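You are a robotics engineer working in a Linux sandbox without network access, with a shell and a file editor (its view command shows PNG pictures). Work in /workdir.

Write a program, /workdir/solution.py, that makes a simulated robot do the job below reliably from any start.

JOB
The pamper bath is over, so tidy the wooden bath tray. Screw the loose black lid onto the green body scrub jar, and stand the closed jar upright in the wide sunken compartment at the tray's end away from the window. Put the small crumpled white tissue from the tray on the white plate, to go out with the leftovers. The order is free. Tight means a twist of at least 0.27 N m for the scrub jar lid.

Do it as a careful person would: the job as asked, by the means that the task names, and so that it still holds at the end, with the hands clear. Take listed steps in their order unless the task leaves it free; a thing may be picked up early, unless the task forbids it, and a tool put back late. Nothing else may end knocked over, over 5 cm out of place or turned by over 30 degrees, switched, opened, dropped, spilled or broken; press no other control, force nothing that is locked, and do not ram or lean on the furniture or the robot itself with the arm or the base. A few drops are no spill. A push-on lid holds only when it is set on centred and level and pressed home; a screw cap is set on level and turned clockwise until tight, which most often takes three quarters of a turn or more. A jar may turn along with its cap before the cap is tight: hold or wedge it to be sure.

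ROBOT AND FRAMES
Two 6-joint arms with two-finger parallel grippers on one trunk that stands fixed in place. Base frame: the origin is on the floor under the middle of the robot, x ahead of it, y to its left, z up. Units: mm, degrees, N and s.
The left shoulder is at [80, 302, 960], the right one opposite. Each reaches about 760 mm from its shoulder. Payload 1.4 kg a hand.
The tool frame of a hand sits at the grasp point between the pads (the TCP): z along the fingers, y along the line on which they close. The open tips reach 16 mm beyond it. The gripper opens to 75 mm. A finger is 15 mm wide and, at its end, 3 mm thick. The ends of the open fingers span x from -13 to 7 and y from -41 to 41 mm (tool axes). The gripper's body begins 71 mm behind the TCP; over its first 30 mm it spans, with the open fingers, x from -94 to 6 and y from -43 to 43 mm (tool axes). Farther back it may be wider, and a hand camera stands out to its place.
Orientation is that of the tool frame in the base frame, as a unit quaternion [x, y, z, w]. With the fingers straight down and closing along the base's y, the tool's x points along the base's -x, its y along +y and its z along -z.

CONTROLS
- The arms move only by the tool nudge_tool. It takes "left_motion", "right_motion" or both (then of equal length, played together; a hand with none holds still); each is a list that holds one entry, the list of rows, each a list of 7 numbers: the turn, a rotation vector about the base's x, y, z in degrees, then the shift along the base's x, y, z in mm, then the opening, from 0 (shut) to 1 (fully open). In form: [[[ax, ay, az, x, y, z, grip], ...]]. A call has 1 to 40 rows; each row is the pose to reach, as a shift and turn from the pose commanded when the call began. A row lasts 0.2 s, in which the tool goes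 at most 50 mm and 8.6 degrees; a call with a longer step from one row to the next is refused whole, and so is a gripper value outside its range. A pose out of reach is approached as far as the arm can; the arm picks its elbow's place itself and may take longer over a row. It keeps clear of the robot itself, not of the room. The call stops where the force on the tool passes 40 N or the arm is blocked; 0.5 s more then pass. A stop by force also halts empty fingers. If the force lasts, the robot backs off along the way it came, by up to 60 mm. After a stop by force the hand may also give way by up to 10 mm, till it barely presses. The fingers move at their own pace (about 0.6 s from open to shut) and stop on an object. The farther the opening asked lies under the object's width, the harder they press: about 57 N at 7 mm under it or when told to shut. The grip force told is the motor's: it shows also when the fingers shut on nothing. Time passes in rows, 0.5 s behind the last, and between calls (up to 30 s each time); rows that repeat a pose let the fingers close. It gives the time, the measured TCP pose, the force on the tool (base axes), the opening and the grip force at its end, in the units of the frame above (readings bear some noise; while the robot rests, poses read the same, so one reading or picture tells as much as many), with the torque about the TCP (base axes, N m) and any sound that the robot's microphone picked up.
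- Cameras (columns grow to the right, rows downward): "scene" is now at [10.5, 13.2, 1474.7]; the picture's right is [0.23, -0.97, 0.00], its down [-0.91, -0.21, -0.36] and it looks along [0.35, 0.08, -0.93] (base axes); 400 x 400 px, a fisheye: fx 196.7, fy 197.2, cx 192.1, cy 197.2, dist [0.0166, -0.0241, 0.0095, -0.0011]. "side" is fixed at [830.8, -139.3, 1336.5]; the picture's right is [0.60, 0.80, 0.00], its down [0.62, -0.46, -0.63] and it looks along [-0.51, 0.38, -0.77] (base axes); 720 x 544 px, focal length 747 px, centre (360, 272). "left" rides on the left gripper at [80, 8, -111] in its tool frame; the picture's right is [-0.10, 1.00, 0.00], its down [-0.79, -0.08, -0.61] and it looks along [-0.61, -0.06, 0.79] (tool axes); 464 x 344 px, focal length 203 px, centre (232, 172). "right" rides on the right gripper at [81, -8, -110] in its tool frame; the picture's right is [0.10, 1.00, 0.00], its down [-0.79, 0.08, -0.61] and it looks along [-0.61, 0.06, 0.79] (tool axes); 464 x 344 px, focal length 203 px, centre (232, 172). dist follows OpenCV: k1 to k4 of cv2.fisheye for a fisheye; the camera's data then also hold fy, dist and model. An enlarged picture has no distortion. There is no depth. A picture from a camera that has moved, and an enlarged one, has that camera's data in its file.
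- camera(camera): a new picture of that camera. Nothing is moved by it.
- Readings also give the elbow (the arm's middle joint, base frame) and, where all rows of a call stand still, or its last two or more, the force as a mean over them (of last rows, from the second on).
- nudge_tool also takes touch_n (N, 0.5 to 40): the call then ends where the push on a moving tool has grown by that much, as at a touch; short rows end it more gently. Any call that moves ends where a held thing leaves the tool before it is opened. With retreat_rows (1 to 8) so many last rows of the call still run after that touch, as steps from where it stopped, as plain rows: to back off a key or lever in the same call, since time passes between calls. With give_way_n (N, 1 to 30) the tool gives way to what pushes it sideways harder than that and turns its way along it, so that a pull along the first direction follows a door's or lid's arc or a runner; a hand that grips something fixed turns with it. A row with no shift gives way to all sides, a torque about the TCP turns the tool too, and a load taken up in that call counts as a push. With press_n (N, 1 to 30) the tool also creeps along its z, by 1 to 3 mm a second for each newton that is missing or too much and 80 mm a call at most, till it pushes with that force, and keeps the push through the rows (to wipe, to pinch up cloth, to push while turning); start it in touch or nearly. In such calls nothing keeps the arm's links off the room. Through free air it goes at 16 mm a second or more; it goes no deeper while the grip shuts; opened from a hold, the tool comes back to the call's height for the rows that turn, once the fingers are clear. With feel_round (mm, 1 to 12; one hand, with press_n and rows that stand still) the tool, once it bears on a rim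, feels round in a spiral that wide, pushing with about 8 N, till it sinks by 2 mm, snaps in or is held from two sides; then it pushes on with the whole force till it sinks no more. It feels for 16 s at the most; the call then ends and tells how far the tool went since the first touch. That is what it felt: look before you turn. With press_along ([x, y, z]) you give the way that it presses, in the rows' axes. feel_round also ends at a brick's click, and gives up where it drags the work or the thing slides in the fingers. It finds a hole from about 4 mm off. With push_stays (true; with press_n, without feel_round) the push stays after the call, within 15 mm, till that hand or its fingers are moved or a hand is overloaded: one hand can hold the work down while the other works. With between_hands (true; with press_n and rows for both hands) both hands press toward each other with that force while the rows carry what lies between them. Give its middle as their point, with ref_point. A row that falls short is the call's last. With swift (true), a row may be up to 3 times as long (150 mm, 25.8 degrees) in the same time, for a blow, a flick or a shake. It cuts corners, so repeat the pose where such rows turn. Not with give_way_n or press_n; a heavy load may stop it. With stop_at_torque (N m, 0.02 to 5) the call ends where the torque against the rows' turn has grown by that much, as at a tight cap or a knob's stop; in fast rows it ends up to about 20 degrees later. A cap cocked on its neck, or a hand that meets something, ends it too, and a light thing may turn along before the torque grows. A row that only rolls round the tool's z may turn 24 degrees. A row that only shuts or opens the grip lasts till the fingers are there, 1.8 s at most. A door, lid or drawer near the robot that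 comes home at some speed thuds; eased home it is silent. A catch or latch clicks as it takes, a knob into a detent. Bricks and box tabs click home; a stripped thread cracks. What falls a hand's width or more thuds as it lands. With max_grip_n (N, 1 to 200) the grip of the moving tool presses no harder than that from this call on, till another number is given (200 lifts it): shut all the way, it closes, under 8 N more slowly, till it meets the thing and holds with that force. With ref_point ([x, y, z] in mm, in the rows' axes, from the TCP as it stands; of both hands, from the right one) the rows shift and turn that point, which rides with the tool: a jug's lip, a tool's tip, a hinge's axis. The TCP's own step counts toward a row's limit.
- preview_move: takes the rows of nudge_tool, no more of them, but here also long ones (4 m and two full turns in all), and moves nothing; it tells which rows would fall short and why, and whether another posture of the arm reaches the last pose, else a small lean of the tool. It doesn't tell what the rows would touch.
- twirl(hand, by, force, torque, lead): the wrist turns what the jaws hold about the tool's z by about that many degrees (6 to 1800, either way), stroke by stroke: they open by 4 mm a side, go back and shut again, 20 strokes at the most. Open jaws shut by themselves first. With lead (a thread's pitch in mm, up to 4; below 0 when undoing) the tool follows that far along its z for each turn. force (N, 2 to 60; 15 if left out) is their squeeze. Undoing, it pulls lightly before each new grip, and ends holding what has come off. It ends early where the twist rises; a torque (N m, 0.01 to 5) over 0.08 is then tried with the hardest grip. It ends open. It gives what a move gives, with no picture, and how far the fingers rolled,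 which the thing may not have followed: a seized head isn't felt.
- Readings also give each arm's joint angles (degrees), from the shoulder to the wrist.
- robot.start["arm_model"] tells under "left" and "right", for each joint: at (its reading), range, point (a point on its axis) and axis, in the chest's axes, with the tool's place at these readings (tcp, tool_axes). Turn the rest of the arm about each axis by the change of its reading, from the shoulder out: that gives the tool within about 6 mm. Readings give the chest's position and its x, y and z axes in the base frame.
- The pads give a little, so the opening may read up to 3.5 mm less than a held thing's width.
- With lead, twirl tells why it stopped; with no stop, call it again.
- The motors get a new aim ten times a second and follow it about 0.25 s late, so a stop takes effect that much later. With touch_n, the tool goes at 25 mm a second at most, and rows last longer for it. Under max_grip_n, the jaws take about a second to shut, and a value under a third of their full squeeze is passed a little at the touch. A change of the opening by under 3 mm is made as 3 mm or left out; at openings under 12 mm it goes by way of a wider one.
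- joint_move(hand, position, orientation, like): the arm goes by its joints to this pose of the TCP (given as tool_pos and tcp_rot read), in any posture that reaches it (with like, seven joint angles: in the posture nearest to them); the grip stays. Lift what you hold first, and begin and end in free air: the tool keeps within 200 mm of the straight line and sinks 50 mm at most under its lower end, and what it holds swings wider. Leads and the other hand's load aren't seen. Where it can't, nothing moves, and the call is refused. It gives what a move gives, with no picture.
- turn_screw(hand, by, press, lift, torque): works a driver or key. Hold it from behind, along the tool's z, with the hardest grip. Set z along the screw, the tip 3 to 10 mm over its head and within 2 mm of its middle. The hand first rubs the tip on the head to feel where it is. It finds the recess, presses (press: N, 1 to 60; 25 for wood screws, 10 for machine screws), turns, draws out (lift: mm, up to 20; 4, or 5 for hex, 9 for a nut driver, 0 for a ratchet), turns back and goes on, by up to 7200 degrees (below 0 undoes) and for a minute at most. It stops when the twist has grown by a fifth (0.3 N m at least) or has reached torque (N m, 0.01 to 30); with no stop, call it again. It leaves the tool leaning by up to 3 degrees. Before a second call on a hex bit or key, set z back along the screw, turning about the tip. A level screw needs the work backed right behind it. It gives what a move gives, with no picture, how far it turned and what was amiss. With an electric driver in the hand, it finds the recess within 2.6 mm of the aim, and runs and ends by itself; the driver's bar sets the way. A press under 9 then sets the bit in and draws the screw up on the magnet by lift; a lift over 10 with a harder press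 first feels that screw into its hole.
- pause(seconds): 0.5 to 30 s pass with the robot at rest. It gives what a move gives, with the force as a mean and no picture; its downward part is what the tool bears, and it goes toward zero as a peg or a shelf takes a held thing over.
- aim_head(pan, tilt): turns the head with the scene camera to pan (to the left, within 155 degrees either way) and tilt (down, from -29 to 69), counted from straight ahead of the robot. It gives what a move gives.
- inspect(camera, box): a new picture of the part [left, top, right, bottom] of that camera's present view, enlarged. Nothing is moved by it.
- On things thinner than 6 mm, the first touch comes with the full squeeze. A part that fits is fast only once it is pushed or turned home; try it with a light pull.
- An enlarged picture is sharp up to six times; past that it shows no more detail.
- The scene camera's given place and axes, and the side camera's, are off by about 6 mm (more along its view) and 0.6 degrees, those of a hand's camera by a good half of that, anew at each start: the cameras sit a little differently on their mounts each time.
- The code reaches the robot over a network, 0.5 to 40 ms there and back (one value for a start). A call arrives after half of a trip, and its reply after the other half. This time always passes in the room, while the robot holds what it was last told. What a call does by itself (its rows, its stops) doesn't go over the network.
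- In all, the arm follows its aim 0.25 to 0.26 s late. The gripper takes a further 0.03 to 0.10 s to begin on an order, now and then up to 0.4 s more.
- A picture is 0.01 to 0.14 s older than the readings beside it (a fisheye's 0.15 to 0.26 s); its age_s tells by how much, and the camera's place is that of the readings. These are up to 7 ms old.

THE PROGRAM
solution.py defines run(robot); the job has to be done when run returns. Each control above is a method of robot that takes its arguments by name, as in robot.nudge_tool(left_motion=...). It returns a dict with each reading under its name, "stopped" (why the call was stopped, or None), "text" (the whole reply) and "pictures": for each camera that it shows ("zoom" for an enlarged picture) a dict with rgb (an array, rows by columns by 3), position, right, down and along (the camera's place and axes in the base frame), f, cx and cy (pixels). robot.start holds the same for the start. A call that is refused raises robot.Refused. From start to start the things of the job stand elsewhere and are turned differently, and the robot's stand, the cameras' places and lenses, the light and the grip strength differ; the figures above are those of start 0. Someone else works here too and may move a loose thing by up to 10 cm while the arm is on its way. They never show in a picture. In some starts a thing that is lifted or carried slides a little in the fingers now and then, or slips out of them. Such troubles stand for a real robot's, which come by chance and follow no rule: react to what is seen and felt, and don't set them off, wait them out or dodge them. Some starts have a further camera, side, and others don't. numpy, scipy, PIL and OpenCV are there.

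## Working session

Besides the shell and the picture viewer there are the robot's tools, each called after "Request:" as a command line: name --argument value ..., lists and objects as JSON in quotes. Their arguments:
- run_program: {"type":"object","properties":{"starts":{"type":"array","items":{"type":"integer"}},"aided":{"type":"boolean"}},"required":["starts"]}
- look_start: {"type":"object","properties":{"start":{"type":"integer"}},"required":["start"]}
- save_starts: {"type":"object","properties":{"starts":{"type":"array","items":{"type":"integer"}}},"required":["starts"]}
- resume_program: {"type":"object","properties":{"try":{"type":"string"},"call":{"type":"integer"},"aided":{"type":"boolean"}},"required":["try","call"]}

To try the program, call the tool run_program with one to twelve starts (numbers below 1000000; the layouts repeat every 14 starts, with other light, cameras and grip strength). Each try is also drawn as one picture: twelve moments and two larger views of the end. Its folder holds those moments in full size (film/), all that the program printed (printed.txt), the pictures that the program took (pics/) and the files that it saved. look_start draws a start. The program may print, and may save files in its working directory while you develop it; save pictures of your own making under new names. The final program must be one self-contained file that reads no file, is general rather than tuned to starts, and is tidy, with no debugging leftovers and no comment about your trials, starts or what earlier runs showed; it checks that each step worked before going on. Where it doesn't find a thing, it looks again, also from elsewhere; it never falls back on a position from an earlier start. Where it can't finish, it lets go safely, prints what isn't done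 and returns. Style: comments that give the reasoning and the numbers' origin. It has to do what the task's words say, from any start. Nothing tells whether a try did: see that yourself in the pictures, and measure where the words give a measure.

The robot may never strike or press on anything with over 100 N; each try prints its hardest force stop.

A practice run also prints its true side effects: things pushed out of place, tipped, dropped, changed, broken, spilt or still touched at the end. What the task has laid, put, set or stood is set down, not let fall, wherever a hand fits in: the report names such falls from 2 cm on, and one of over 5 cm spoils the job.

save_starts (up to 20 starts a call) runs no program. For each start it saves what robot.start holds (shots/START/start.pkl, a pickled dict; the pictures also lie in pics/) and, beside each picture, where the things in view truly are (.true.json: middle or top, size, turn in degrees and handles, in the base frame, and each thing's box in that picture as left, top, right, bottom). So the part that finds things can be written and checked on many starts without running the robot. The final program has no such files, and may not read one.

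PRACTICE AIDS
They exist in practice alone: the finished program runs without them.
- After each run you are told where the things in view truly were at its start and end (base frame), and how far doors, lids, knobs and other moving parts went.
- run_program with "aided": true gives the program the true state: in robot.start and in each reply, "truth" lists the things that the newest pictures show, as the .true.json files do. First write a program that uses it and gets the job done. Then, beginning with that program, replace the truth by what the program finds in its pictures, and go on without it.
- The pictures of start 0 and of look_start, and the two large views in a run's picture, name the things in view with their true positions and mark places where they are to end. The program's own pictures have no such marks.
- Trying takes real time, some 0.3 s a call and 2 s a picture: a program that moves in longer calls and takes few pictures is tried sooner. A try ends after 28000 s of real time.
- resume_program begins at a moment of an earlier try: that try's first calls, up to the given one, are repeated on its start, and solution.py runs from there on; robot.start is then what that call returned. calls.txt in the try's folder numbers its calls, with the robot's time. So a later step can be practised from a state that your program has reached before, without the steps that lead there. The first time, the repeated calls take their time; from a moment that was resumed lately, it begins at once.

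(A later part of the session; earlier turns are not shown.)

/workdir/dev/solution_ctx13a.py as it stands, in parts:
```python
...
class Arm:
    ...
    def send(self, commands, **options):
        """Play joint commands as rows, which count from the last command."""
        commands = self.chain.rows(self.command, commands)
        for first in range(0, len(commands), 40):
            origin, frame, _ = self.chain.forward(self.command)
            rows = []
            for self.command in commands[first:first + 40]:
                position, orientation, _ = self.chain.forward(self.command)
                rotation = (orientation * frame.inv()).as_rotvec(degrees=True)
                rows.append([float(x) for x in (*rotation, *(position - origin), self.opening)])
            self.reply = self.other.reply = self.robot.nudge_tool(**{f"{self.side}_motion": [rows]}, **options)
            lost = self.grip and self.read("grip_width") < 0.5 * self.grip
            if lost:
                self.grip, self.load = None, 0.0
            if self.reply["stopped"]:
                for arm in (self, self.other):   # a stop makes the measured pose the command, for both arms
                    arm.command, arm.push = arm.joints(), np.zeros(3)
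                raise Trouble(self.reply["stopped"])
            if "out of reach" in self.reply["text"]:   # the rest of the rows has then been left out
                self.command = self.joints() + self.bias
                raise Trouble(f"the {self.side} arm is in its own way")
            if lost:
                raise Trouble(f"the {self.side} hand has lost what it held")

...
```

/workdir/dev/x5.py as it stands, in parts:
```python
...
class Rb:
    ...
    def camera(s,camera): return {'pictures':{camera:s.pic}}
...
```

```bash
cd /workdir; cat dev/g1.py; cd dev; python3 g1.py ../runs/091_start7033 733,345,722; cd ..; cat runs/091_start7033/calls.txt | tr '\n' ';' | sed 's/ s /:/g; s/nudge_tool/n/g'
```

```text
# crop the glass out of every picture of a run
import sys, glob, json, numpy as np, cv2
d=sys.argv[1]; G=np.array([float(x) for x in sys.argv[2].split(',')])
tiles=[]
for j in sorted(glob.glob(d+'/pics/*.json')):
    c=json.load(open(j))
    if 'dist' in c and c.get('model'): continue
    im=cv2.imread(j[:-5]+'.png')
    if im is None or 'position' not in c: continue
    A=np.array([c['right'],c['down'],c['along']]); l=A@(G-np.array(c['position']))
    if l[2]<20: continue
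    p=np.array([c['cx'],c['cy']])+c['f']*l[:2]/l[2]; r=c['f']*75/l[2]
    if not(0<p[0]<im.shape[1] and 0<p[1]<im.shape[0]): continue
    s=110/r; M=np.array([[s,0,110-s*p[0]],[0,s,110-s*p[1]]])
    t=cv2.warpAffine(im,M,(220,220),flags=cv2.INTER_CUBIC); t=(255*(t/255)**0.7).astype(np.uint8)
    cv2.putText(t,j.split('/')[-1][:-5],(2,14),0,0.5,(0,255,0),1); tiles.append(t)
n=6
while len(tiles)%n: tiles.append(np.zeros_like(tiles[0]))
cv2.imwrite('/workdir/v.png',np.vstack([np.hstack(tiles[i:i+n]) for i in range(0,len(tiles),n)]))
1 0.1:inspect;2 3.2:n;3 3.2:inspect;4 6.5:n;5 7.8:aim_head;6 7.9:inspect;7 14.4:n;8 14.4:camera;9 17.6:n;10 17.6:camera;11 17.7:inspect;12 19.5:n;13 21.4:n;14 21.5:inspect;15 23.1:n;16 25.3:n;17 27.1:n;18 28.1:n;19 30.0:n;20 30.1:inspect;21 34.2:n;22 34.2:camera;23 34.4:inspect;24 36.0:n;25 38.6:n;26 40.6:n;27 41.9:n;28 43.9:n;29 47.3:n;30 49.1:n;31 50.6:n;32 50.6:camera;33 50.8:inspect;34 53.4:n;35 55.3:n;36 55.4:camera;37 55.4:inspect;38 58.5:n;39 58.5:inspect;40 60.8:n;41 62.3:n;42 65.3:n;43 66.9:n;44 67.9:n;45 67.9:inspect;46 70.2:n;47 72.3:n;48 75.3:n;49 76.9:n;50 76.9:inspect;51 78.0:camera;52 81.1:n;53 82.7:n;54 84.9:n;55 88.6:n;56 92.4:n;57 94.2:n;58 94.2:inspect;59 100.4:n;60 109.2:n;61 110.5:n;62 113.3:n;63 113.3:inspect;64 121.5:n;65 123.6:n;66 123.7:camera;67 123.7:inspect;68 128.0:n;69 130.2:n;70 130.2:inspect;71 133.0:n;72 134.6:n;73 134.6:inspect;74 138.3:n;75 140.9:n;76 142.7:n;77 143.7:n;78 145.3:n;79 147.1:n;80 148.8:n;81 150.6:n;82 152.3:n;83 154.1:n;84 155.9:n;85 157.4:n;86 159.0:n;87 160.6:n;88 162.1:n;89 163.7:n;90 165.2:n;91 166.8:n;92 168.3:n;93 169.7:n;94 170.6:n;95 173.8:n;96 175.8:n;97 177.6:n;98 179.9:n;99 180.0:camera;100 180.1:inspect;101 181.8:n;102 184.3:n;103 186.3:n;104 187.6:n;105 189.4:n;106 192.8:n;107 194.6:n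;108 196.3:n;109 196.4:camera;110 196.5:inspect;111 201.7:n;112 203.4:n;113 208.4:n;114 209.4:aim_head;115 209.5:inspect;116 216.1:n;117 216.1:camera;118 219.1:n;119 219.1:camera;120 222.6:n;121 222.6:camera;122 222.7:inspect;123 226.9:n;124 226.9:camera;125 227.4:inspect;126 230.2:n;127 231.8:n;128 234.9:n;129 237.1:n;130 239.7:n;131 242.4:n;132 245.8:n;133 248.8:n;134 248.9:camera;135 250.9:n;136 253.2:n;137 254.8:n;138 258.0:n;139 260.4:n;140 263.1:n;141 263.2:camera;142 267.2:n;
```

View /workdir/v.png

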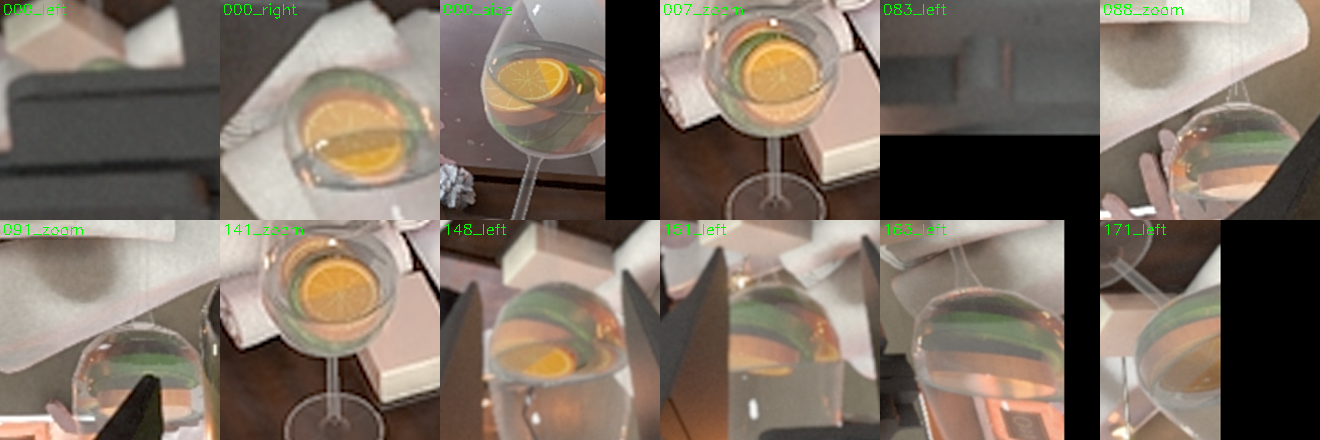

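```bash
cd /workdir/dev; python3 g1.py ../runs/063_start7019 733,345,722; cp ../v.png ../v2.png; cd ..; cat src/60_jar.py
```

```text
# ---------------------------------------------------------------- the jar

NECK_GRIP = 3.0       # TCP over the rim: the pads then lie on the neck and miss the wider body
LID_GRIP = 5.0        # TCP over the lid's top: the tips end 2 mm above its lower edge
JAR_WEIGHT = 3.0      # some 250 ml of scrub and the jar itself
HOVER = 715.0         # the fingertips then pass 15 mm above the jar, however it stands
HOLD_HEADING = 68.0   # from here the right hand passes between the robot's shoulder and the tray's corner
HOOK_TIP, HOOK_DEPTH = 20.0, 6.5    # the lid's tilt while it is hooked on, and its low edge's depth under the rim
HOLD_TILT, HOLD_LEAN = 20.0, 67.0   # together nearly square, so that the left hand can turn above the right
# Heights of the carried jar's bottom. Just over the bars, it would not fall out from between the fingers and topple
# if it slipped; it only goes higher to pass the lid.
OVER_BARS, OVER_LID = 601.0, 612.0
# The tilted jar's bottom: here it clears the bars by 10 mm, and the right hand's camera stays 45 mm short of the tray.
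HOLD_PLACE = (0.0, 74.0, 618.0)
# The turning arm reads the lid's twist plus its own friction of some 0.15 N m, the holding arm reads it less its
# friction. So the lid's true twist lies between the two, well over the 0.27 N m that count as tight.
TIGHT_TWIST, TIGHT_DRIVING, TIGHT_HOLDING, TWIST_LIMIT = 0.27, 0.6, 0.35, 0.85


class JarJob:
    """The lid is as wide as the open hand, and the light jar spins along well before the lid is tight.

    So the jar goes into the compartment first, which makes room to slide the hand onto the lid. The lid is started
    there, lifted with the jar, and tightened in the air while the right hand holds the jar from the side.
    """

    name = "closing the scrub jar and standing it in the end compartment"

    def __init__(self, bench):
        self.bench, self.left, self.right = bench, bench.left, bench.right
        self.jar_axis = self.lid_axis = UP
        self.capped = self.tight = False
        self.with_jar = False       # the left hand has the jar, not just the lid
        self.top_in_hand = None     # middle of the lid's top, or where that would be on the open jar, in tool axes
        self.axis_in_hand = None
        self.carry_height = OVER_LID
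        self.way_in = []            # poses through which the right hand has come up to the jar

    def work(self):
        """Look at the jar, do what it needs next, stand it in the compartment and look again."""
        self.bench.overlook(10, 190)
        for _ in range(5):
            self.see_jar()
            if self.tight and self.in_slot():
                return
            if angle(self.jar_axis) > FALLEN:
                self.raise_jar()
                continue
            if self.capped or self.in_slot():
                self.close_jar()
            else:
                self.take_jar()
            self.stand_jar()
        raise Trouble("the jar does not stand upright in the compartment")

    def close_jar(self):
        """Put the lid on if need be and tighten it; the closed jar ends hanging in the left hand."""
        if self.capped:
            self.take_lid_on_jar()
        else:
            self.take_lid()
            self.put_lid()
        if self.in_slot() and not self.tight:
            self.start_thread()
        self.lift_jar()
        for _ in range(3):
            if not self.tight:
                self.swing_jar(HOLD_HEADING - 15, HOLD_TILT)
                self.hold_jar()
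                self.tight = self.screw()
                self.let_go_of_jar()
        if not self.tight:
            raise Trouble("the lid does not get tight")

    def put_aside(self):
        """After a mishap: the jar goes into the compartment, a loose lid back on the tray."""
        left, right = self.left, self.right
        if right.grip and not left.grip:
            right.set_down()
        if self.way_in:
            self.let_go_of_jar()
        if left.grip and not self.with_jar:
            self.lay_lid_down()
        elif left.grip and angle(self.held()[1]) < FALLEN:
            self.stand_jar()

    @property
    def across(self):
        """Heading across the tray, which is nearly straight away from the left shoulder."""
        return self.bench.tray.heading - 90

    @property
    def slot(self):
        return self.bench.tray.point(0, SLOT, FLOOR)

    @property
    def rim(self):
        return self.bench.jar + JAR_HEIGHT * self.jar_axis

    def in_slot(self):
        """Upright on the compartment's floor, with room for the fingers to either side."""
        across, along, z = self.bench.tray.local(self.bench.jar)
        return angle(self.jar_axis) < 8 and abs(across) < 45 and abs(along - SLOT) < 18 and z < (FLOOR + DECK) / 2

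    def jar_body(self):
        return self.bench.jar + tilting(UP, self.jar_axis).apply(drum(JAR_RADIUS + 3, 0, CLOSED_HEIGHT))

    def held(self):
        """Top and axis of what the left hand holds."""
        return self.left.to_world(self.top_in_hand), self.left.orientation.apply(self.axis_in_hand)

    def note_held(self, top, axis):
        """Remember how the thing sits in the left hand."""
        self.top_in_hand = self.left.to_tool(top) * [1, 0, 1]   # the fingers centre it
        self.axis_in_hand = self.left.orientation.inv().apply(axis)

    def held_body(self, height):
        top, axis = self.held()
        return top + tilting(UP, axis).apply(drum(LID_RADIUS + 5, -height - 2, 2))

    def upright(self, heading):
        """The hand's orientation at this heading in which what it holds is upright."""
        return tilting(attitude(heading, 0).apply(self.axis_in_hand), UP) * attitude(heading, 0)

    def resting(self, place, axis, heights, slack):
        """A thing that looks about upright at a known height is so, and the rest is the hand's own error."""
        height = min(heights, key=lambda z: abs(z - place[2]))
        if angle(axis) > slack or abs(height - place[2]) > 9:
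            return place, axis
        self.left.correct(np.zeros(3), (height - place[2]) * UP)
        return at_height(place, height), UP

    def approach(self, grip, axis, leans, posts):
        """Orientation and way forward that bring the hand onto a round thing, as square to the tray as may be."""
        bench, cloud, tilt, best = self.bench, hand_cloud(75), tilting(UP, axis), (-np.inf,)
        for lean in leans:
            for swing in (0, 15, -15, 30, -30, 45, -45, 60, -60, 75, -75, 90, -90):
                frame, ahead = tilt * attitude(self.across + swing, lean), tilt.apply(level(self.across + swing))
                if min(bench.reach(self.left, grip + way, frame) for way in (8 * ahead, 45 * UP)) > 4:
                    room = min(bench.clearance(grip + way * ahead + frame.apply(cloud), bench.posts() + posts)
                               for way in (-28, -12, 4))
                    if room > 7:
                        return frame, ahead
                    best = max(best, (room, frame, ahead), key=lambda choice: choice[0])
        if best[0] < 0:
            raise Trouble("the hand has no room to take hold")
        return best[1:]

    def look_for_jar(self, guess):
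        """Bottom and axis of the jar and whether it is capped, as seen from above this place; or None."""
        bench, left = self.bench, self.left
        for _ in range(2):
            bench.jar, self.jar_axis = guess, UP
            above = at_height(guess, HOVER) - 10 * level(self.across)
            bench.travel(left, above, self.approach(above, UP, (16, 22, 28), [])[0], height=HOVER, speed=18)
            bench.register(left, [self.jar_body()])
            seen = sure(find_jar(bench.look(left, JAR_VIEW), guess), 0.47)
            if seen is None:
                break
            # Off to one side the picture cuts the jar, which is then easily misread; so the hand moves over it.
            label = at_height(seen[0] + np.mean(LABEL) * seen[1], guess[2])
            if np.linalg.norm(label - guess) < JAR_RADIUS:
                return seen
            guess = label
        return None

    def see_jar(self):
        """Find where and how the jar stands, and whether the lid is on it."""
        bench = self.bench
        # Where it is not as last seen, the hand searches the compartment and the tray up to the plate.
        search = [bench.tray.point(across, *place) for place in ((SLOT, FLOOR), (200, DECK)) for across in (-50, 50)]
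        for guess in (bench.jar, self.slot, *search):
            seen = guess is not None and self.look_for_jar(guess)
            if seen:
                bench.jar, self.jar_axis = self.resting(*seen[:2], (DECK, FLOOR), 8)
                self.capped, self.tight = seen[2], seen[2] and self.tight
                return
        bench.jar = None
        raise Trouble("the jar is not in sight")

    def see_mouth(self, view, span):
        """Whether the open jar is within `span` of where it was; its place is then brought up to date."""
        axis = self.jar_axis
        rim = sure(find_mouth(view, self.rim, axis, (span, span, 8)), 0.45)
        if rim is not None:
            self.bench.jar, self.jar_axis = self.resting(rim - JAR_HEIGHT * axis, axis, (DECK, FLOOR), 8)
        return rim is not None

    def see_lid(self, box, span, enough=0.55):
        """The same for the loose lid."""
        pose = sure(fit_lying_lid(self.bench.look(self.left, box), self.bench.lid, span), enough)
        if pose is not None:
            self.bench.lid, self.lid_axis = self.resting(*pose, (DECK + LID_HEIGHT,), 5)
        return pose is not None

    def see_held_lid(self):
        """Take note if the lid has slid in the fingers by more than the picture errs."""
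        top, axis = self.held()
        pose = sure(fit_raised_lid(self.bench.look(self.left, GRIP_VIEW), top, axis), 0.5)
        if pose is not None and (np.linalg.norm(pose[0] - top) > 3 or angle(pose[1], axis) > 3):
            self.note_held(*pose)

    def see_held_jar(self):
        """The same for the jar, which also shows that it hangs from the lid at all."""
        bottom, axis = self.hanging()
        pose = sure(fit_label(self.bench.look(self.left, CLOSE_UP), bottom, axis, (16, 16, 12)), 0.4)
        if pose is None:
            self.with_jar, self.left.load = not self.capped, 0.0
            raise Trouble("the jar does not hang in the hand")
        if np.linalg.norm(pose[0] - bottom) > 6 or angle(pose[1], axis) > 5:
            self.note_held(pose[0] + CLOSED_HEIGHT * pose[1], pose[1])

    def take_jar(self):
        """Lift the open jar by its neck."""
        bench, left = self.bench, self.left
        frame = self.approach(self.rim + NECK_GRIP * self.jar_axis, self.jar_axis, (16, 22, 28, 8), [])[0]
        left.go(self.rim + 45 * self.jar_axis, frame, speed=15)
        left.settle(self.rim + 24 * self.jar_axis, frame, within=3, speed=10, tries=2)
        if not self.see_mouth(bench.look(left, CLOSE_UP), 16):
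            raise Trouble("the jar is not where it was")
        grip = self.rim + NECK_GRIP * self.jar_axis
        left.settle(grip + 19 * self.jar_axis, frame, within=1.2)
        left.settle(grip, frame, within=2.0, speed=5, tries=2)
        left.grasp(62, 71, "jar's neck")   # 69 mm over its thread, less what the pads give
        self.note_held(bench.jar + CLOSED_HEIGHT * self.jar_axis, self.jar_axis)
        self.lift_jar()

    def take_lid(self):
        """Come down 28 mm behind the lid's middle, where it is narrow enough, and slide on: it then centres itself."""
        bench, left = self.bench, self.left
        jar = [(bench.jar, JAR_RADIUS, FLOOR, FLOOR + JAR_HEIGHT)]
        for bench.lid in bench.sightings(bench.lid, bench.spot_lid, ((0, 190), (-30, 260))):
            frame, ahead = self.approach(bench.lid + LID_GRIP * UP, UP, (22, 26, 30, 16), jar)
            bench.travel(left, bench.lid - 28 * ahead + 70 * UP, frame, height=700)
            bench.register(left, [self.jar_body()])
            if self.see_lid(CLOSE_UP, 30):
                break
        else:
            raise Trouble("the lid is not in sight")
        frame, ahead = self.approach(bench.lid + LID_GRIP * self.lid_axis, self.lid_axis, (22, 26, 30, 16), jar)
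        left.settle(bench.lid - 28 * ahead + 26 * self.lid_axis, frame, speed=6, tries=3)
        if not self.see_lid(CLOSE_UP, 12):
            raise Trouble("the lid is not where it was")
        grip = bench.lid + LID_GRIP * self.lid_axis
        left.settle(grip - 28 * ahead, frame, speed=6, tries=3)
        left.go(grip + 2 * ahead, frame, speed=4, touching=True)
        self.with_jar = False
        left.grasp(70, 74.6, "lid")   # 74.8 mm, less what the pads give
        self.see_lid(GRIP_VIEW, 16, 0.25)   # sliding on pushes it along a little
        self.note_held(bench.lid, self.lid_axis)
        left.go(left.position + 30 * UP, frame, speed=8)

    def take_lid_on_jar(self):
        """Take hold of a lid that already sits on the jar."""
        bench, left = self.bench, self.left
        top, axis = bench.jar + (CLOSED_HEIGHT + 2) * self.jar_axis, self.jar_axis
        frame, ahead = self.approach(top + LID_GRIP * axis, axis, (22, 26, 30, 16), [])
        left.go(top - 28 * ahead + 45 * axis, frame, speed=12)
        left.settle(top - 28 * ahead + 26 * axis, frame, speed=6, tries=3)
        (top, _), match = fit_raised_lid(bench.look(left, CLOSE_UP), top, axis)
        if match < 0.4:
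            raise Trouble("the jar is not where it was")
        self.slide_on(top + LID_GRIP * axis, frame, ahead)
        self.note_held(top, axis)
        self.see_held_lid()

    def slide_on(self, grip, frame, ahead):
        """Pushing on blindly would tip the jar, so the fingertips first centre it from just behind its widest place."""
        left = self.left
        left.settle(grip - 28 * ahead, frame, speed=6, tries=3)
        self.with_jar = True
        for way in (-15, 0) if self.capped else (0,):   # the bare neck has room to spare
            left.release()
            left.go(grip + way * ahead, frame, speed=3, touching=True)
            left.grasp(60, 74.6, "jar's top")
            self.note_held(self.bench.jar + CLOSED_HEIGHT * self.jar_axis, self.jar_axis)
            grip = grip + left.orientation.apply(left.to_tool(grip) * [0, -1, 0])

    def over_fallen(self, grip, standing):
        """The hand's orientation and way onto the fallen jar's top, and how far to spin it while standing it up."""
        bench, tilt, heading = self.bench, tilting(UP, self.jar_axis), azimuth(self.jar_axis)
        cloud = hand_cloud(75)[hand_cloud(75)[:, 2] < -15]

        def room(upright, spin):
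            poses = (grip, tilt * upright), (standing + CLOSED_HEIGHT * UP, turn(spin * UP) * upright)
            points = np.vstack([position + frame.apply(cloud) for position, frame in poses])
            reach = min(bench.reach(self.left, *pose) for pose in poses)
            return min(reach, points[:, 2].min() - END_BAR, distance(points, bench.posts()), 12)

        ways = [(attitude(heading, lean), spin) for spin in (0, 45, -45, 90, -90) for lean in (45, 55, 65)]
        upright, spin = max(ways, key=lambda way: room(*way))
        if room(upright, spin) < 3:
            raise Trouble("the hand has no room to stand the jar up")
        return tilt * upright, tilt.apply(level(heading)), spin

    def raise_jar(self):
        """Take the fallen jar by its top and stand it up where it lies."""
        bench, left = self.bench, self.left
        across, along, _ = bench.tray.local(bench.jar + JAR_HEIGHT / 2 * self.jar_axis)
        standing = bench.tray.point(np.clip(across, -55, 55), *((SLOT, FLOOR) if along < SLOT + 55 else (along, DECK)))
        height = CLOSED_HEIGHT + 3 if self.capped else JAR_HEIGHT + 3
        frame, ahead, _ = self.over_fallen(bench.jar + height * self.jar_axis, standing)
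        bench.travel(left, bench.jar + height * self.jar_axis - 55 * ahead, frame, height=HOVER, speed=18)
        pose = sure(fit_label(bench.look(left, JAR_VIEW), bench.jar, self.jar_axis, (24, 24, 16)), 0.4)
        if pose is None:
            raise Trouble("the jar is not where it was")
        bottom, axis = bench.jar, self.jar_axis = pose
        frame, ahead, spin = self.over_fallen(bottom + height * axis, standing)
        self.slide_on(bottom + height * axis, frame, ahead)
        # The fingers hold it badly against tipping, so the low edge of its bottom keeps just off the ground.
        low, swing, poses = bottom[2] - BASE_RADIUS * np.hypot(*axis[:2]), tilting(axis, UP).as_rotvec(degrees=True), []
        for share in eased((angle(axis) + abs(spin)) / 3):
            z = low + 5 * min(1, 4 * share) + BASE_RADIUS * np.sin(np.radians(angle(axis) * (1 - share)))
            place = at_height(bottom + share * (standing - bottom), z)
            rotation = turn(share * swing) * turn(share * spin * axis)
            poses.append((place + rotation.apply(left.position - bottom), rotation * left.orientation))
        left.load = JAR_WEIGHT
        left.follow(poses, slack=5, touching=True)
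        left.set_down()
        bench.jar, bench.lid = standing, None   # the head may have taken the fallen jar's mouth for the lid
        left.release()
        left.go(left.position + 30 * UP, speed=3)

    def lay_lid_down(self):
        """Put the lid on the free stretch between compartment and plate, to be taken anew."""
        bench, left = self.bench, self.left
        frame = self.upright(self.across)
        top = bench.tray.point(10, 195, DECK + LID_HEIGHT + 12)
        bench.travel(left, top - frame.apply(self.top_in_hand), frame, height=700, speed=15)
        left.set_down()
        left.release()
        left.go(left.position - 14 * level(left.heading) + 20 * UP, speed=3)   # straight up, it would cling

    def hooked(self, edge, tip):
        """The hand's pose that has the lid tipped up by `tip`, its rear lower inner edge at `edge`."""
        aside = level(self.across + 90)
        frame = turn(-tip * aside) * self.upright(self.across)
        axis = frame.apply(self.axis_in_hand)
        top = edge + THREAD_RADIUS * np.cross(aside, axis) + LID_HEIGHT * axis
        return top - frame.apply(self.top_in_hand), frame

    def put_lid(self):
        """Hook the tilted lid behind the neck, draw it forward and close it like a hinge.

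        The lid fits within a millimetre, which the arm cannot hit; this way its skirt centres the jar instead.
        """
        bench, left = self.bench, self.left
        ahead = level(self.across)
        for _ in range(3):
            bench.travel(left, *self.hooked(self.rim + 20 * UP + 6 * ahead, 0), height=690, speed=15)
            self.see_held_lid()
            view = bench.register(left, [self.jar_body(), self.held_body(LID_HEIGHT)])
            view.hide(self.held_body(LID_HEIGHT))
            if not self.see_mouth(view, 20):
                raise Trouble("the jar is not where it was")
            # Going from 14 mm short of the neck to 8 mm past it catches the neck with 4 mm of error either way.
            edge = self.rim - THREAD_RADIUS * ahead - HOOK_DEPTH * UP
            left.settle(*self.hooked(edge - 14 * ahead + 17 * UP, HOOK_TIP), within=2, tries=3)
            left.settle(*self.hooked(edge - 14 * ahead, HOOK_TIP), speed=4, within=1.5, tries=2)
            left.go(*self.hooked(edge + 8 * ahead, HOOK_TIP), speed=2, touching=True)
            left.follow([self.hooked(edge + (8 + 3 * s) * ahead, HOOK_TIP * (1 - s)) for s in eased(12)], touching=True)
            left.go(left.position - 2 * UP - 2 * ahead, speed=1.5, push=3.0)
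            self.see_held_lid()
            # On the rim the lid stands its full height above it; over the neck it sinks by 8 mm.
            if self.held()[0][2] < self.rim[2] + LID_HEIGHT - 4:
                self.capped = self.with_jar = True
                return
            left.go(left.position + 20 * UP, speed=4)
        raise Trouble("the lid does not sink onto the neck")

    def start_thread(self):
        """Wind the wrist back, then screw as far as it goes; pressing down keeps the jar from turning along."""
        left, pivot = self.left, self.held()[0]
        left.sweep(pivot, UP, left.sweep_room(pivot, UP, 1), push=3.0)
        left.sweep(pivot, UP, -left.sweep_room(pivot, UP, -1), push=12.0)
        left.go(left.position, touching=True)

    def hanging(self):
        """Bottom and axis of the jar as it hangs in the hand."""
        top, axis = self.held()
        return top - CLOSED_HEIGHT * axis, axis

    def carrying(self, bottom, heading, tilt):
        """The hand's pose that holds the jar there, its top tilted away from the right hand."""
        frame = turn(tilt * level(HOLD_HEADING + 90)) * self.upright(heading)
        return bottom + frame.apply(CLOSED_HEIGHT * self.axis_in_hand - self.top_in_hand), frame

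    def lift_jar(self):
        """Lift the jar no higher than its way to the compartment needs, and see that it has come along."""
        left, (bottom, axis), lid = self.left, self.hanging(), self.bench.lid
        way = np.linspace(bottom, self.slot, 8)[1:]
        free = self.capped or (lid is not None and distance(way, [(lid, LID_RADIUS, FLOOR, OVER_LID)]) > JAR_RADIUS + 3)
        self.with_jar, left.load, self.carry_height = True, JAR_WEIGHT, OVER_BARS if free else OVER_LID
        left.go(left.position + (self.carry_height - bottom[2] + JAR_RADIUS * np.hypot(*axis[:2])) * UP, speed=5)
        self.see_held_jar()

    def swing_jar(self, heading, tilt):
        """Bring the hanging jar above the compartment, turned and tilted."""
        left = self.left
        if abs(heading - left.heading) > 20:
            left.sweep(*self.hanging(), heading - left.heading)
        place = self.bench.tray.point(*HOLD_PLACE) if tilt else at_height(self.slot, self.carry_height)
        left.settle(*self.carrying(place, heading, tilt), within=3, speed=10, tries=2)
        self.bench.register(left, [self.held_body(CLOSED_HEIGHT)])
        self.see_held_jar()

    def beside(self, distance, rise):
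        """The right hand's pose that far from the hanging jar's axis, leaning as far as its wrist allows."""
        bottom, axis = self.hanging()
        # Farther off it swings round the jar, which keeps the forearm 30 mm clear of the robot's own front.
        heading = HOLD_HEADING + 0.3 * max(distance - 65, 0)
        position = bottom + 20 * axis - distance * level(heading) + rise * UP
        for lean in np.arange(HOLD_LEAN, 30, -1):
            if self.bench.reach(self.right, position, attitude(heading, lean)) > 3:
                break
        return position, attitude(heading, lean)

    def hold_jar(self):
        """Steer the right hand onto the hanging jar by its label."""
        right, (bottom, axis) = self.right, self.hanging()
        self.way_in = [self.beside(112, 45)]
        right.glide(*self.way_in[0])   # a straight way would fold the forearm against the robot's shoulder
        for distance, rise, span in ((105, 10, 36), (65, 12, 12)):
            self.way_in.append(self.beside(distance, rise))
            right.settle(*self.way_in[-1], within=2.5, speed=12, tries=3)
            pose = sure(fit_closed_jar(self.bench.look(right, SIDE_VIEW), bottom, axis, (span,) * 3), 0.25)
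            if pose is None:
                raise Trouble("the right hand does not see the jar")
            # The left hand knows where the jar is, so whatever else the picture says is the right hand's own error.
            swing = 0.9 * np.degrees(np.cross(pose[1], axis))
            right.correct(swing, bottom - right.position - turn(swing).apply(pose[0] - right.position))
        right.settle(*self.beside(42, 10), within=1.5, tries=3)
        # The fingertips stop just short of the jar's widest place, which would only barely pass between them.
        right.go(*self.beside(19, 7), speed=4)
        right.grasp(66, 74, "jar")

    def screw(self):
        """Turn the lid step by step until both arms feel it tight; False if the wrist runs out first."""
        left, right = self.left, self.right
        pivot, axis = self.hanging()
        arm, frame, room = left.position - pivot, left.orientation, left.sweep_room(pivot, axis, -1)
        driving = 0.3   # so that the first step is a short one, in case the lid is nearly home
        for _ in range(50):
            done = -(left.orientation * frame.inv()).as_rotvec(degrees=True) @ axis % 360
            # The wrist is a spring: each degree that it aims past the lid adds at most 0.17 N m to the twist.
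            step = 9 if driving < 0.25 else 3 if driving < 0.5 else 1.5
            aim = (done + 20) % 360 - 20 + driving / STIFFNESS[-1] + step
            if aim > room:
                return False
            swing = turn(-aim * axis)
            left.go(pivot + swing.apply(arm), swing * frame, touching=True)
            driving, holding = left.twist(pivot, axis), -right.twist(pivot, axis)
            if driving > TIGHT_DRIVING and holding > (TIGHT_HOLDING if driving < TWIST_LIMIT else TIGHT_TWIST):
                print(f"The lid is tight: the turning hand reads {driving:.2f} N m, the holding hand {holding:.2f}.")
                return True
            if driving > TWIST_LIMIT:
                break
        raise Trouble("something other than the thread holds the lid back")

    def let_go_of_jar(self):
        """Unwind the left wrist first, or the jar would snap round as the right hand opens."""
        self.left.go(self.left.position, touching=True)
        self.right.open()
        while self.way_in:
            pose = self.way_in.pop()
            self.right.go(*pose, speed=6 if len(self.way_in) > 1 else 20, slack=20)

    def stand_jar(self):
        """Lower the jar between the compartment's walls until the floor bears it."""
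        bench, left = self.bench, self.left
        self.swing_jar(self.across, 0)
        standing, frame = self.carrying(self.slot, self.across, 0)
        left.settle(standing + 30 * UP, frame, within=2.5)
        left.go(standing + 4 * UP, frame, speed=5)
        left.go(standing - UP, frame, speed=2, push=JAR_WEIGHT + 1.5)
        # The walls are 23 mm high, so a jar that has caught on one stays well above the floor.
        if left.position[2] > standing[2] + 12:
            left.go(standing + 40 * UP, frame, speed=5)
            raise Trouble("the jar does not sink to the compartment's floor")
        bench.jar = at_height(self.hanging()[0], FLOOR)
        left.release()
        left.go(left.position + 30 * UP, speed=3)   # the lid fits the open hand so snugly that any other way drags it
```

View /workdir/v2.png

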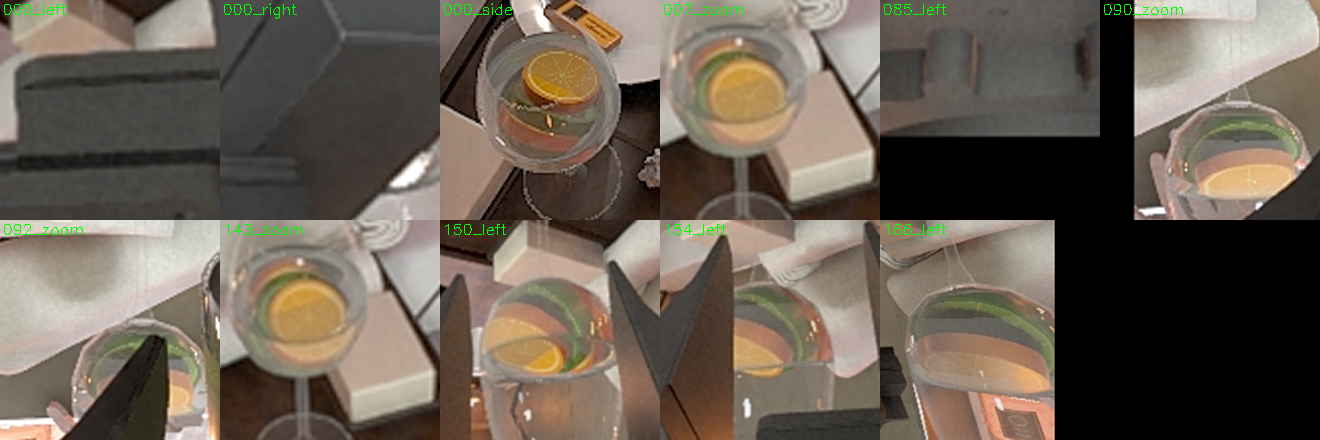

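View /workdir/runs/091_start7033/film.png

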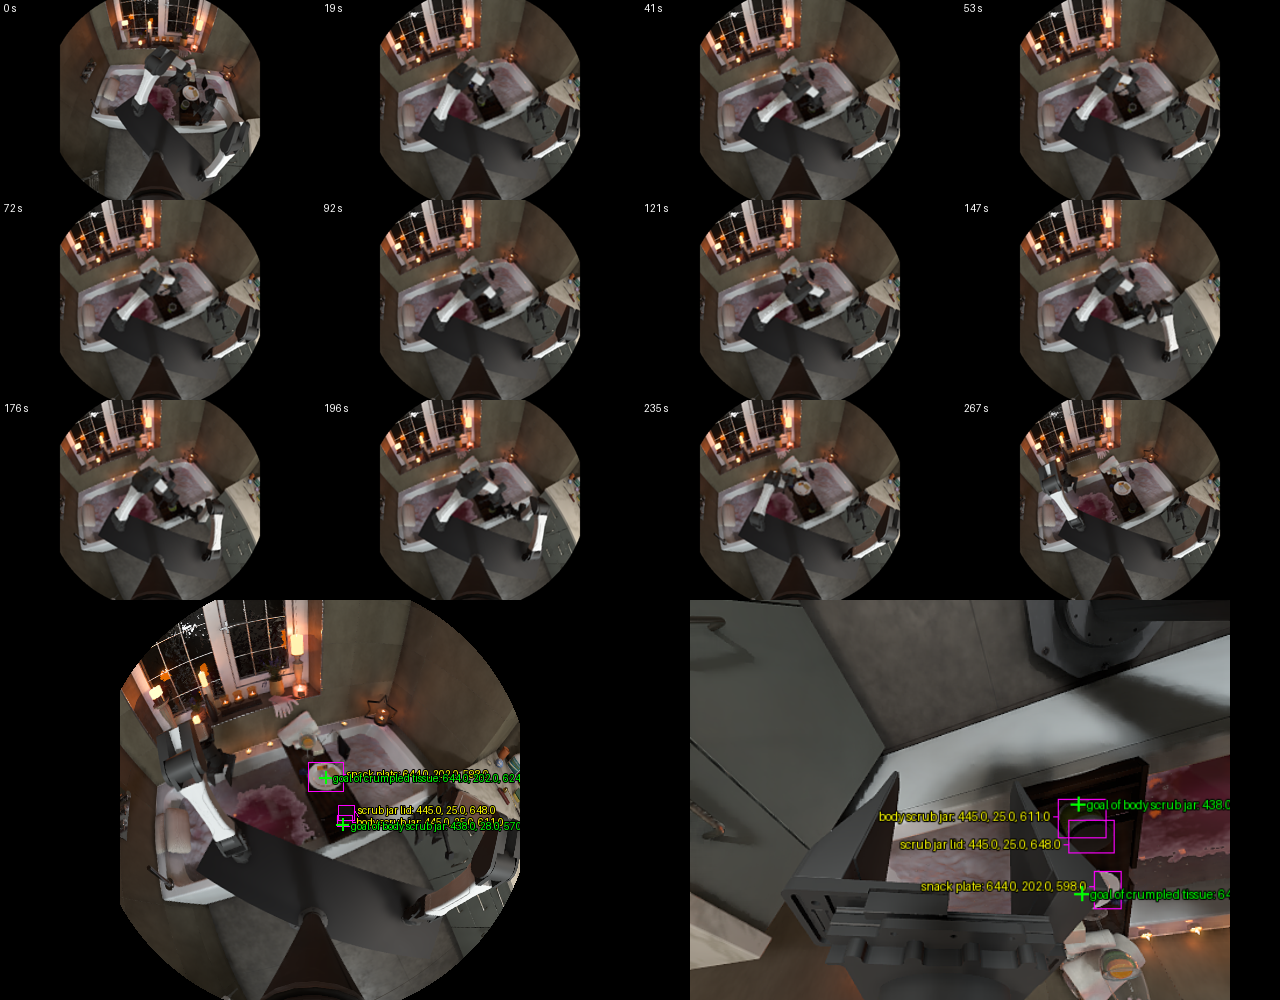

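```bash
cd /workdir; cat > dev/probe.py <<'E'
def run(robot):
    rep = robot.camera(camera="side")
    seen = {}
    for r in (robot.start, rep, robot.camera(camera="scene")):
        for i, t in enumerate(r.get("truth") or []):
            seen[(t["name"], round(t.get("centre", t.get("top"))[2] / 3) if "slice" in t["name"] else 0)] = t
    for k, t in seen.items():
        if any(w in k[0] for w in ("lime", "orange", "bath tray", "plate", "glass", "jar")):
            print(k[0], t.get("centre", t.get("top")), t.get("yaw"), t.get("tilt"))
    print("F", robot.start.get("left_ft_force"), robot.start.get("left_tool_pos"))
E
cp dev/probe.py solution.py; cat dev/z15.py
```

```text
from tl import *
from collections import Counter
C=Counter(); N=0
for d in sorted(sum((glob.glob(f'/workdir/runs/{r}_start*') for r in sys.argv[1:]),[])):
    try: T=pickle.load(open(f'{d}/trace.pkl','rb'))
    except Exception: continue
    last={}; out=[]; N+=1
    for t in T:
        for n,L in t['truth'].items():
            if not any(w in n for w in ('lime','orange','glass')) and n!='bath tray': continue
            key=n[:4]+str(int(L['size'][0])); cur=np.r_[L['centre'],L['tilt']]
            if key in last and np.abs(cur-last[key][0]).max()>1.5:
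                w=[w for w in t['who'] if w not in('send','follow','go','settle','track')][-2:]
                out.append(f"{t['n']}({t['n']-last[key][1]}):{key}:{'>'.join(w)}:{np.abs(cur-last[key][0])[:3].max():.0f}/{cur[3]-last[key][0][3]:.0f}")
            last[key]=(cur,t['n'])
    if out: print(d.split('/')[-1],*out)
print(N)
```

Request:
resume_program --try "091_start7033" --call 50 --aided true

```text
start 7033: the program ran to its end; ended at 77 s after 2 calls; force stops 0; side effects: lime slice was pushed out of place; scrub jar/cap is still touched; picture: runs/092_start7033/film.png
truly, at the start (base frame, mm): body scrub jar middle [466.0, 151.0, 629.0], turned 169.0 degrees; bath tray's end compartment top [438.0, 28.0, 570.0], turned -45.0 degrees; crumpled tissue middle [665.0, 365.0, 604.0], turned -15.0 degrees; snack plate middle [643.0, 202.0, 598.0], turned -45.0 degrees; crumpled wrapper middle [631.0, 328.0, 599.0], turned -35.0 degrees; scrub jar lid middle [552.0, 71.0, 595.0], turned -45.0 degrees; orange slice middle [722.0, 334.0, 733.0], turned -52.0 degrees; wine glass middle [733.0, 345.0, 697.0], turned -45.0 degrees; lime slice middle [733.0, 346.0, 721.0], turned -50.0 degrees; orange slice middle [743.0, 355.0, 722.0], turned -44.0 degrees; chocolate bar middle [691.0, 235.0, 604.0], turned -56.0 degrees; bath tray middle [660.0, 250.0, 580.0], turned -45.0 degrees; cheese slice middle [677.0, 165.0, 606.0], turned -33.0 degrees; cheese slice middle [675.0, 165.0, 602.0], turned -38.0 degrees
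truly, at the end (base frame, mm): body scrub jar middle [440.0, 28.0, 611.0], turned 167.0 degrees; bath tray's end compartment top [438.0, 28.0, 570.0], turned -45.0 degrees; crumpled tissue middle [665.0, 365.0, 604.0], turned -15.0 degrees; snack plate middle [643.0, 202.0, 598.0], turned -45.0 degrees; scrub jar lid middle [471.0, 1.0, 678.0], turned -44.0 degrees; cheese slice middle [677.0, 165.0, 606.0], turned -33.0 degrees; cheese slice middle [675.0, 165.0, 602.0], turned -38.0 degrees; chocolate bar middle [691.0, 235.0, 604.0], turned -56.0 degrees; bath tray middle [660.0, 250.0, 580.0], turned -45.0 degrees; crumpled wrapper middle [631.0, 328.0, 599.0], turned -35.0 degrees; orange slice middle [721.0, 333.0, 738.0], turned -53.0 degrees; make-up cloth middle [849.0, 162.0, 647.0], its own corners [[813.0, 121.0, 594.0], [895.0, 201.0, 603.0], [883.0, 199.0, 591.0], [797.0, 122.0, 597.0]], 12% lying open; lime slice middle [729.0, 341.0, 724.0], turned -53.0 degrees; wine glass middle [733.0, 345.0, 697.0], turned -45.0 degrees; wire book rest middle [852.0, 198.0, 667.0], turned to -0.0 degrees (shut 0.0, open 35.0)
truly, parts that move: wire book rest turns from 0 (shut) to 35 (open) degrees: -0 at the start, -0 to -0 on the way, -0 at the end
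body scrub jar [440.0, 28.0, 611.0] 167.0 0
bath tray's end compartment [438.0, 28.0, 570.0] -45.0 None
snack plate [643.0, 202.0, 598.0] -45.0 0
scrub jar lid [471.0, 1.0, 678.0] -44.0 0
bath tray [660.0, 250.0, 580.0] -45.0 0
orange slice [721.0, 333.0, 738.0] -53.0 17
lime slice [729.0, 341.0, 724.0] -53.0 31
wine glass [733.0, 345.0, 697.0] -45.0 0
orange slice [744.0, 356.0, 725.0] -45.0 31
F [1.3, -0.9, -0.5] [462.5, 3.2, 692.7]
```

Request:
resume_program --try "091_start7033" --call 39 --aided true

```text
start 7033: the program ran to its end; ended at 59 s after 2 calls; force stops 0; side effects: lime slice was pushed out of place; picture: runs/093_start7033/film.png
truly, at the start (base frame, mm): body scrub jar middle [466.0, 151.0, 629.0], turned 169.0 degrees; bath tray's end compartment top [438.0, 28.0, 570.0], turned -45.0 degrees; crumpled tissue middle [665.0, 365.0, 604.0], turned -15.0 degrees; snack plate middle [643.0, 202.0, 598.0], turned -45.0 degrees; crumpled wrapper middle [631.0, 328.0, 599.0], turned -35.0 degrees; scrub jar lid middle [552.0, 71.0, 595.0], turned -45.0 degrees; orange slice middle [722.0, 334.0, 733.0], turned -52.0 degrees; wine glass middle [733.0, 345.0, 697.0], turned -45.0 degrees; lime slice middle [733.0, 346.0, 721.0], turned -50.0 degrees; orange slice middle [743.0, 355.0, 722.0], turned -44.0 degrees; chocolate bar middle [691.0, 235.0, 604.0], turned -56.0 degrees; bath tray middle [660.0, 250.0, 580.0], turned -45.0 degrees; cheese slice middle [677.0, 165.0, 606.0], turned -33.0 degrees; cheese slice middle [675.0, 165.0, 602.0], turned -38.0 degrees
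truly, at the end (base frame, mm): body scrub jar middle [440.0, 28.0, 611.0], turned 167.0 degrees; bath tray's end compartment top [438.0, 28.0, 570.0], turned -45.0 degrees; crumpled tissue middle [665.0, 365.0, 604.0], turned -15.0 degrees; snack plate middle [643.0, 202.0, 598.0], turned -45.0 degrees; scrub jar lid middle [552.0, 71.0, 595.0], turned -45.0 degrees; cheese slice middle [675.0, 165.0, 602.0], turned -38.0 degrees; cheese slice middle [677.0, 165.0, 606.0], turned -33.0 degrees; chocolate bar middle [691.0, 235.0, 604.0], turned -56.0 degrees; bath tray middle [660.0, 250.0, 580.0], turned -45.0 degrees; crumpled wrapper middle [631.0, 328.0, 599.0], turned -35.0 degrees; orange slice middle [721.0, 333.0, 738.0], turned -53.0 degrees; make-up cloth middle [849.0, 162.0, 647.0], its own corners [[813.0, 121.0, 594.0], [895.0, 201.0, 603.0], [883.0, 199.0, 591.0], [797.0, 122.0, 597.0]], 12% lying open; lime slice middle [729.0, 341.0, 724.0], turned -53.0 degrees; wine glass middle [733.0, 345.0, 697.0], turned -45.0 degrees; wire book rest middle [852.0, 198.0, 667.0], turned to -0.0 degrees (shut 0.0, open 35.0); soap bar middle [822.0, 326.0, 610.0], turned -48.0 degrees
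truly, parts that move: wire book rest turns from 0 (shut) to 35 (open) degrees: -0 at the start, -0 to -0 on the way, -0 at the end
body scrub jar [440.0, 28.0, 611.0] 167.0 0
bath tray's end compartment [438.0, 28.0, 570.0] -45.0 None
snack plate [643.0, 202.0, 598.0] -45.0 0
scrub jar lid [552.0, 71.0, 595.0] -45.0 0
bath tray [660.0, 250.0, 580.0] -45.0 0
orange slice [721.0, 333.0, 738.0] -53.0 17
lime slice [729.0, 341.0, 724.0] -53.0 31
wine glass [733.0, 345.0, 697.0] -45.0 0
orange slice [744.0, 356.0, 725.0] -45.0 31
F [-3.5, 1.3, 3.0] [531.3, 89.2, 628.9]
```

Request:
resume_program --try "091_start7033" --call 20 --aided true

```text
start 7033: the program ran to its end; ended at 30 s after 2 calls; force stops 0; side effects: lime slice was pushed out of place; scrub jar is still touched; picture: runs/094_start7033/film.png
truly, at the start (base frame, mm): body scrub jar middle [466.0, 151.0, 629.0], turned 169.0 degrees; bath tray's end compartment top [438.0, 28.0, 570.0], turned -45.0 degrees; crumpled tissue middle [665.0, 365.0, 604.0], turned -15.0 degrees; snack plate middle [643.0, 202.0, 598.0], turned -45.0 degrees; crumpled wrapper middle [631.0, 328.0, 599.0], turned -35.0 degrees; scrub jar lid middle [552.0, 71.0, 595.0], turned -45.0 degrees; orange slice middle [722.0, 334.0, 733.0], turned -52.0 degrees; wine glass middle [733.0, 345.0, 697.0], turned -45.0 degrees; lime slice middle [733.0, 346.0, 721.0], turned -50.0 degrees; orange slice middle [743.0, 355.0, 722.0], turned -44.0 degrees; chocolate bar middle [691.0, 235.0, 604.0], turned -56.0 degrees; bath tray middle [660.0, 250.0, 580.0], turned -45.0 degrees; cheese slice middle [677.0, 165.0, 606.0], turned -33.0 degrees; cheese slice middle [675.0, 165.0, 602.0], turned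 -38.0 degrees
truly, at the end (base frame, mm): body scrub jar middle [465.0, 152.0, 639.0], turned 168.0 degrees; bath tray's end compartment top [438.0, 28.0, 570.0], turned -45.0 degrees; crumpled tissue middle [665.0, 365.0, 604.0], turned -15.0 degrees; snack plate middle [643.0, 202.0, 598.0], turned -45.0 degrees; scrub jar lid middle [552.0, 71.0, 595.0], turned -45.0 degrees; cheese slice middle [677.0, 165.0, 606.0], turned -33.0 degrees; cheese slice middle [675.0, 165.0, 602.0], turned -38.0 degrees; chocolate bar middle [691.0, 235.0, 604.0], turned -56.0 degrees; crumpled wrapper middle [631.0, 328.0, 599.0], turned -35.0 degrees; bath tray middle [660.0, 250.0, 580.0], turned -45.0 degrees; orange slice middle [721.0, 333.0, 738.0], turned -53.0 degrees; lime slice middle [729.0, 341.0, 724.0], turned -53.0 degrees; wine glass middle [733.0, 345.0, 697.0], turned -45.0 degrees; make-up cloth middle [849.0, 162.0, 647.0], its own corners [[813.0, 121.0, 594.0], [895.0, 201.0, 603.0], [883.0, 199.0, 591.0], [797.0, 122.0, 597.0]], 12% lying open; wire book rest middle [852.0, 198.0, 667.0], turned to -0.0 degrees (shut 0.0, open 35.0); soap bar middle [822.0, 326.0, 610.0], turned -48.0 degrees
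truly, parts that move: wire book rest turns from 0 (shut) to 35 (open) degrees: -0 at the start, -0 to -0 on the way, -0 at the end
body scrub jar [465.0, 152.0, 639.0] 168.0 0
bath tray's end compartment [438.0, 28.0, 570.0] -45.0 None
snack plate [643.0, 202.0, 598.0] -45.0 0
scrub jar lid [552.0, 71.0, 595.0] -45.0 0
bath tray [660.0, 250.0, 580.0] -45.0 0
orange slice [721.0, 333.0, 738.0] -53.0 17
lime slice [729.0, 341.0, 724.0] -53.0 31
wine glass [733.0, 345.0, 697.0] -45.0 0
orange slice [744.0, 356.0, 725.0] -45.0 31
F [2.8, -1.5, -4.8] [466.9, 148.7, 684.0]
```

Request:
resume_program --try "091_start7033" --call 16 --aided true

```text
start 7033: the program ran to its end; ended at 25 s after 2 calls; force stops 0; side effects: none; picture: runs/095_start7033/film.png
truly, at the start (base frame, mm): body scrub jar middle [466.0, 151.0, 629.0], turned 169.0 degrees; bath tray's end compartment top [438.0, 28.0, 570.0], turned -45.0 degrees; crumpled tissue middle [665.0, 365.0, 604.0], turned -15.0 degrees; snack plate middle [643.0, 202.0, 598.0], turned -45.0 degrees; crumpled wrapper middle [631.0, 328.0, 599.0], turned -35.0 degrees; scrub jar lid middle [552.0, 71.0, 595.0], turned -45.0 degrees; orange slice middle [722.0, 334.0, 733.0], turned -52.0 degrees; wine glass middle [733.0, 345.0, 697.0], turned -45.0 degrees; lime slice middle [733.0, 346.0, 721.0], turned -50.0 degrees; orange slice middle [743.0, 355.0, 722.0], turned -44.0 degrees; chocolate bar middle [691.0, 235.0, 604.0], turned -56.0 degrees; bath tray middle [660.0, 250.0, 580.0], turned -45.0 degrees; cheese slice middle [677.0, 165.0, 606.0], turned -33.0 degrees; cheese slice middle [675.0, 165.0, 602.0], turned -38.0 degrees
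truly, at the end (base frame, mm): body scrub jar middle [466.0, 151.0, 629.0], turned 169.0 degrees; bath tray's end compartment top [438.0, 28.0, 570.0], turned -45.0 degrees; crumpled tissue middle [665.0, 365.0, 604.0], turned -15.0 degrees; snack plate middle [643.0, 202.0, 598.0], turned -45.0 degrees; scrub jar lid middle [552.0, 71.0, 595.0], turned -45.0 degrees; cheese slice middle [675.0, 165.0, 602.0], turned -38.0 degrees; cheese slice middle [677.0, 165.0, 606.0], turned -33.0 degrees; chocolate bar middle [691.0, 235.0, 604.0], turned -56.0 degrees; crumpled wrapper middle [631.0, 328.0, 599.0], turned -35.0 degrees; bath tray middle [660.0, 250.0, 580.0], turned -45.0 degrees; orange slice middle [722.0, 334.0, 733.0], turned -52.0 degrees; wine glass middle [733.0, 345.0, 697.0], turned -45.0 degrees; lime slice middle [733.0, 346.0, 721.0], turned -50.0 degrees; orange slice middle [743.0, 355.0, 722.0], turned -44.0 degrees; make-up cloth middle [849.0, 162.0, 647.0], its own corners [[813.0, 120.0, 594.0], [895.0, 201.0, 603.0], [883.0, 199.0, 591.0], [797.0, 122.0, 597.0]], 12% lying open; wire book rest middle [852.0, 198.0, 667.0], turned to -0.0 degrees (shut 0.0, open 35.0)
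truly, parts that move: wire book rest turns from 0 (shut) to 35 (open) degrees: -0 at the start, -0 to -0 on the way, -0 at the end
body scrub jar [466.0, 151.0, 629.0] 169.0 0
bath tray's end compartment [438.0, 28.0, 570.0] -45.0 None
snack plate [643.0, 202.0, 598.0] -45.0 0
scrub jar lid [552.0, 71.0, 595.0] -45.0 0
bath tray [660.0, 250.0, 580.0] -45.0 0
orange slice [722.0, 334.0, 733.0] -52.0 32
wine glass [733.0, 345.0, 697.0] -45.0 0
lime slice [733.0, 346.0, 721.0] -50.0 55
orange slice [743.0, 355.0, 722.0] -44.0 55
F [-2.6, 0.8, 1.9] [465.6, 149.8, 671.2]
```

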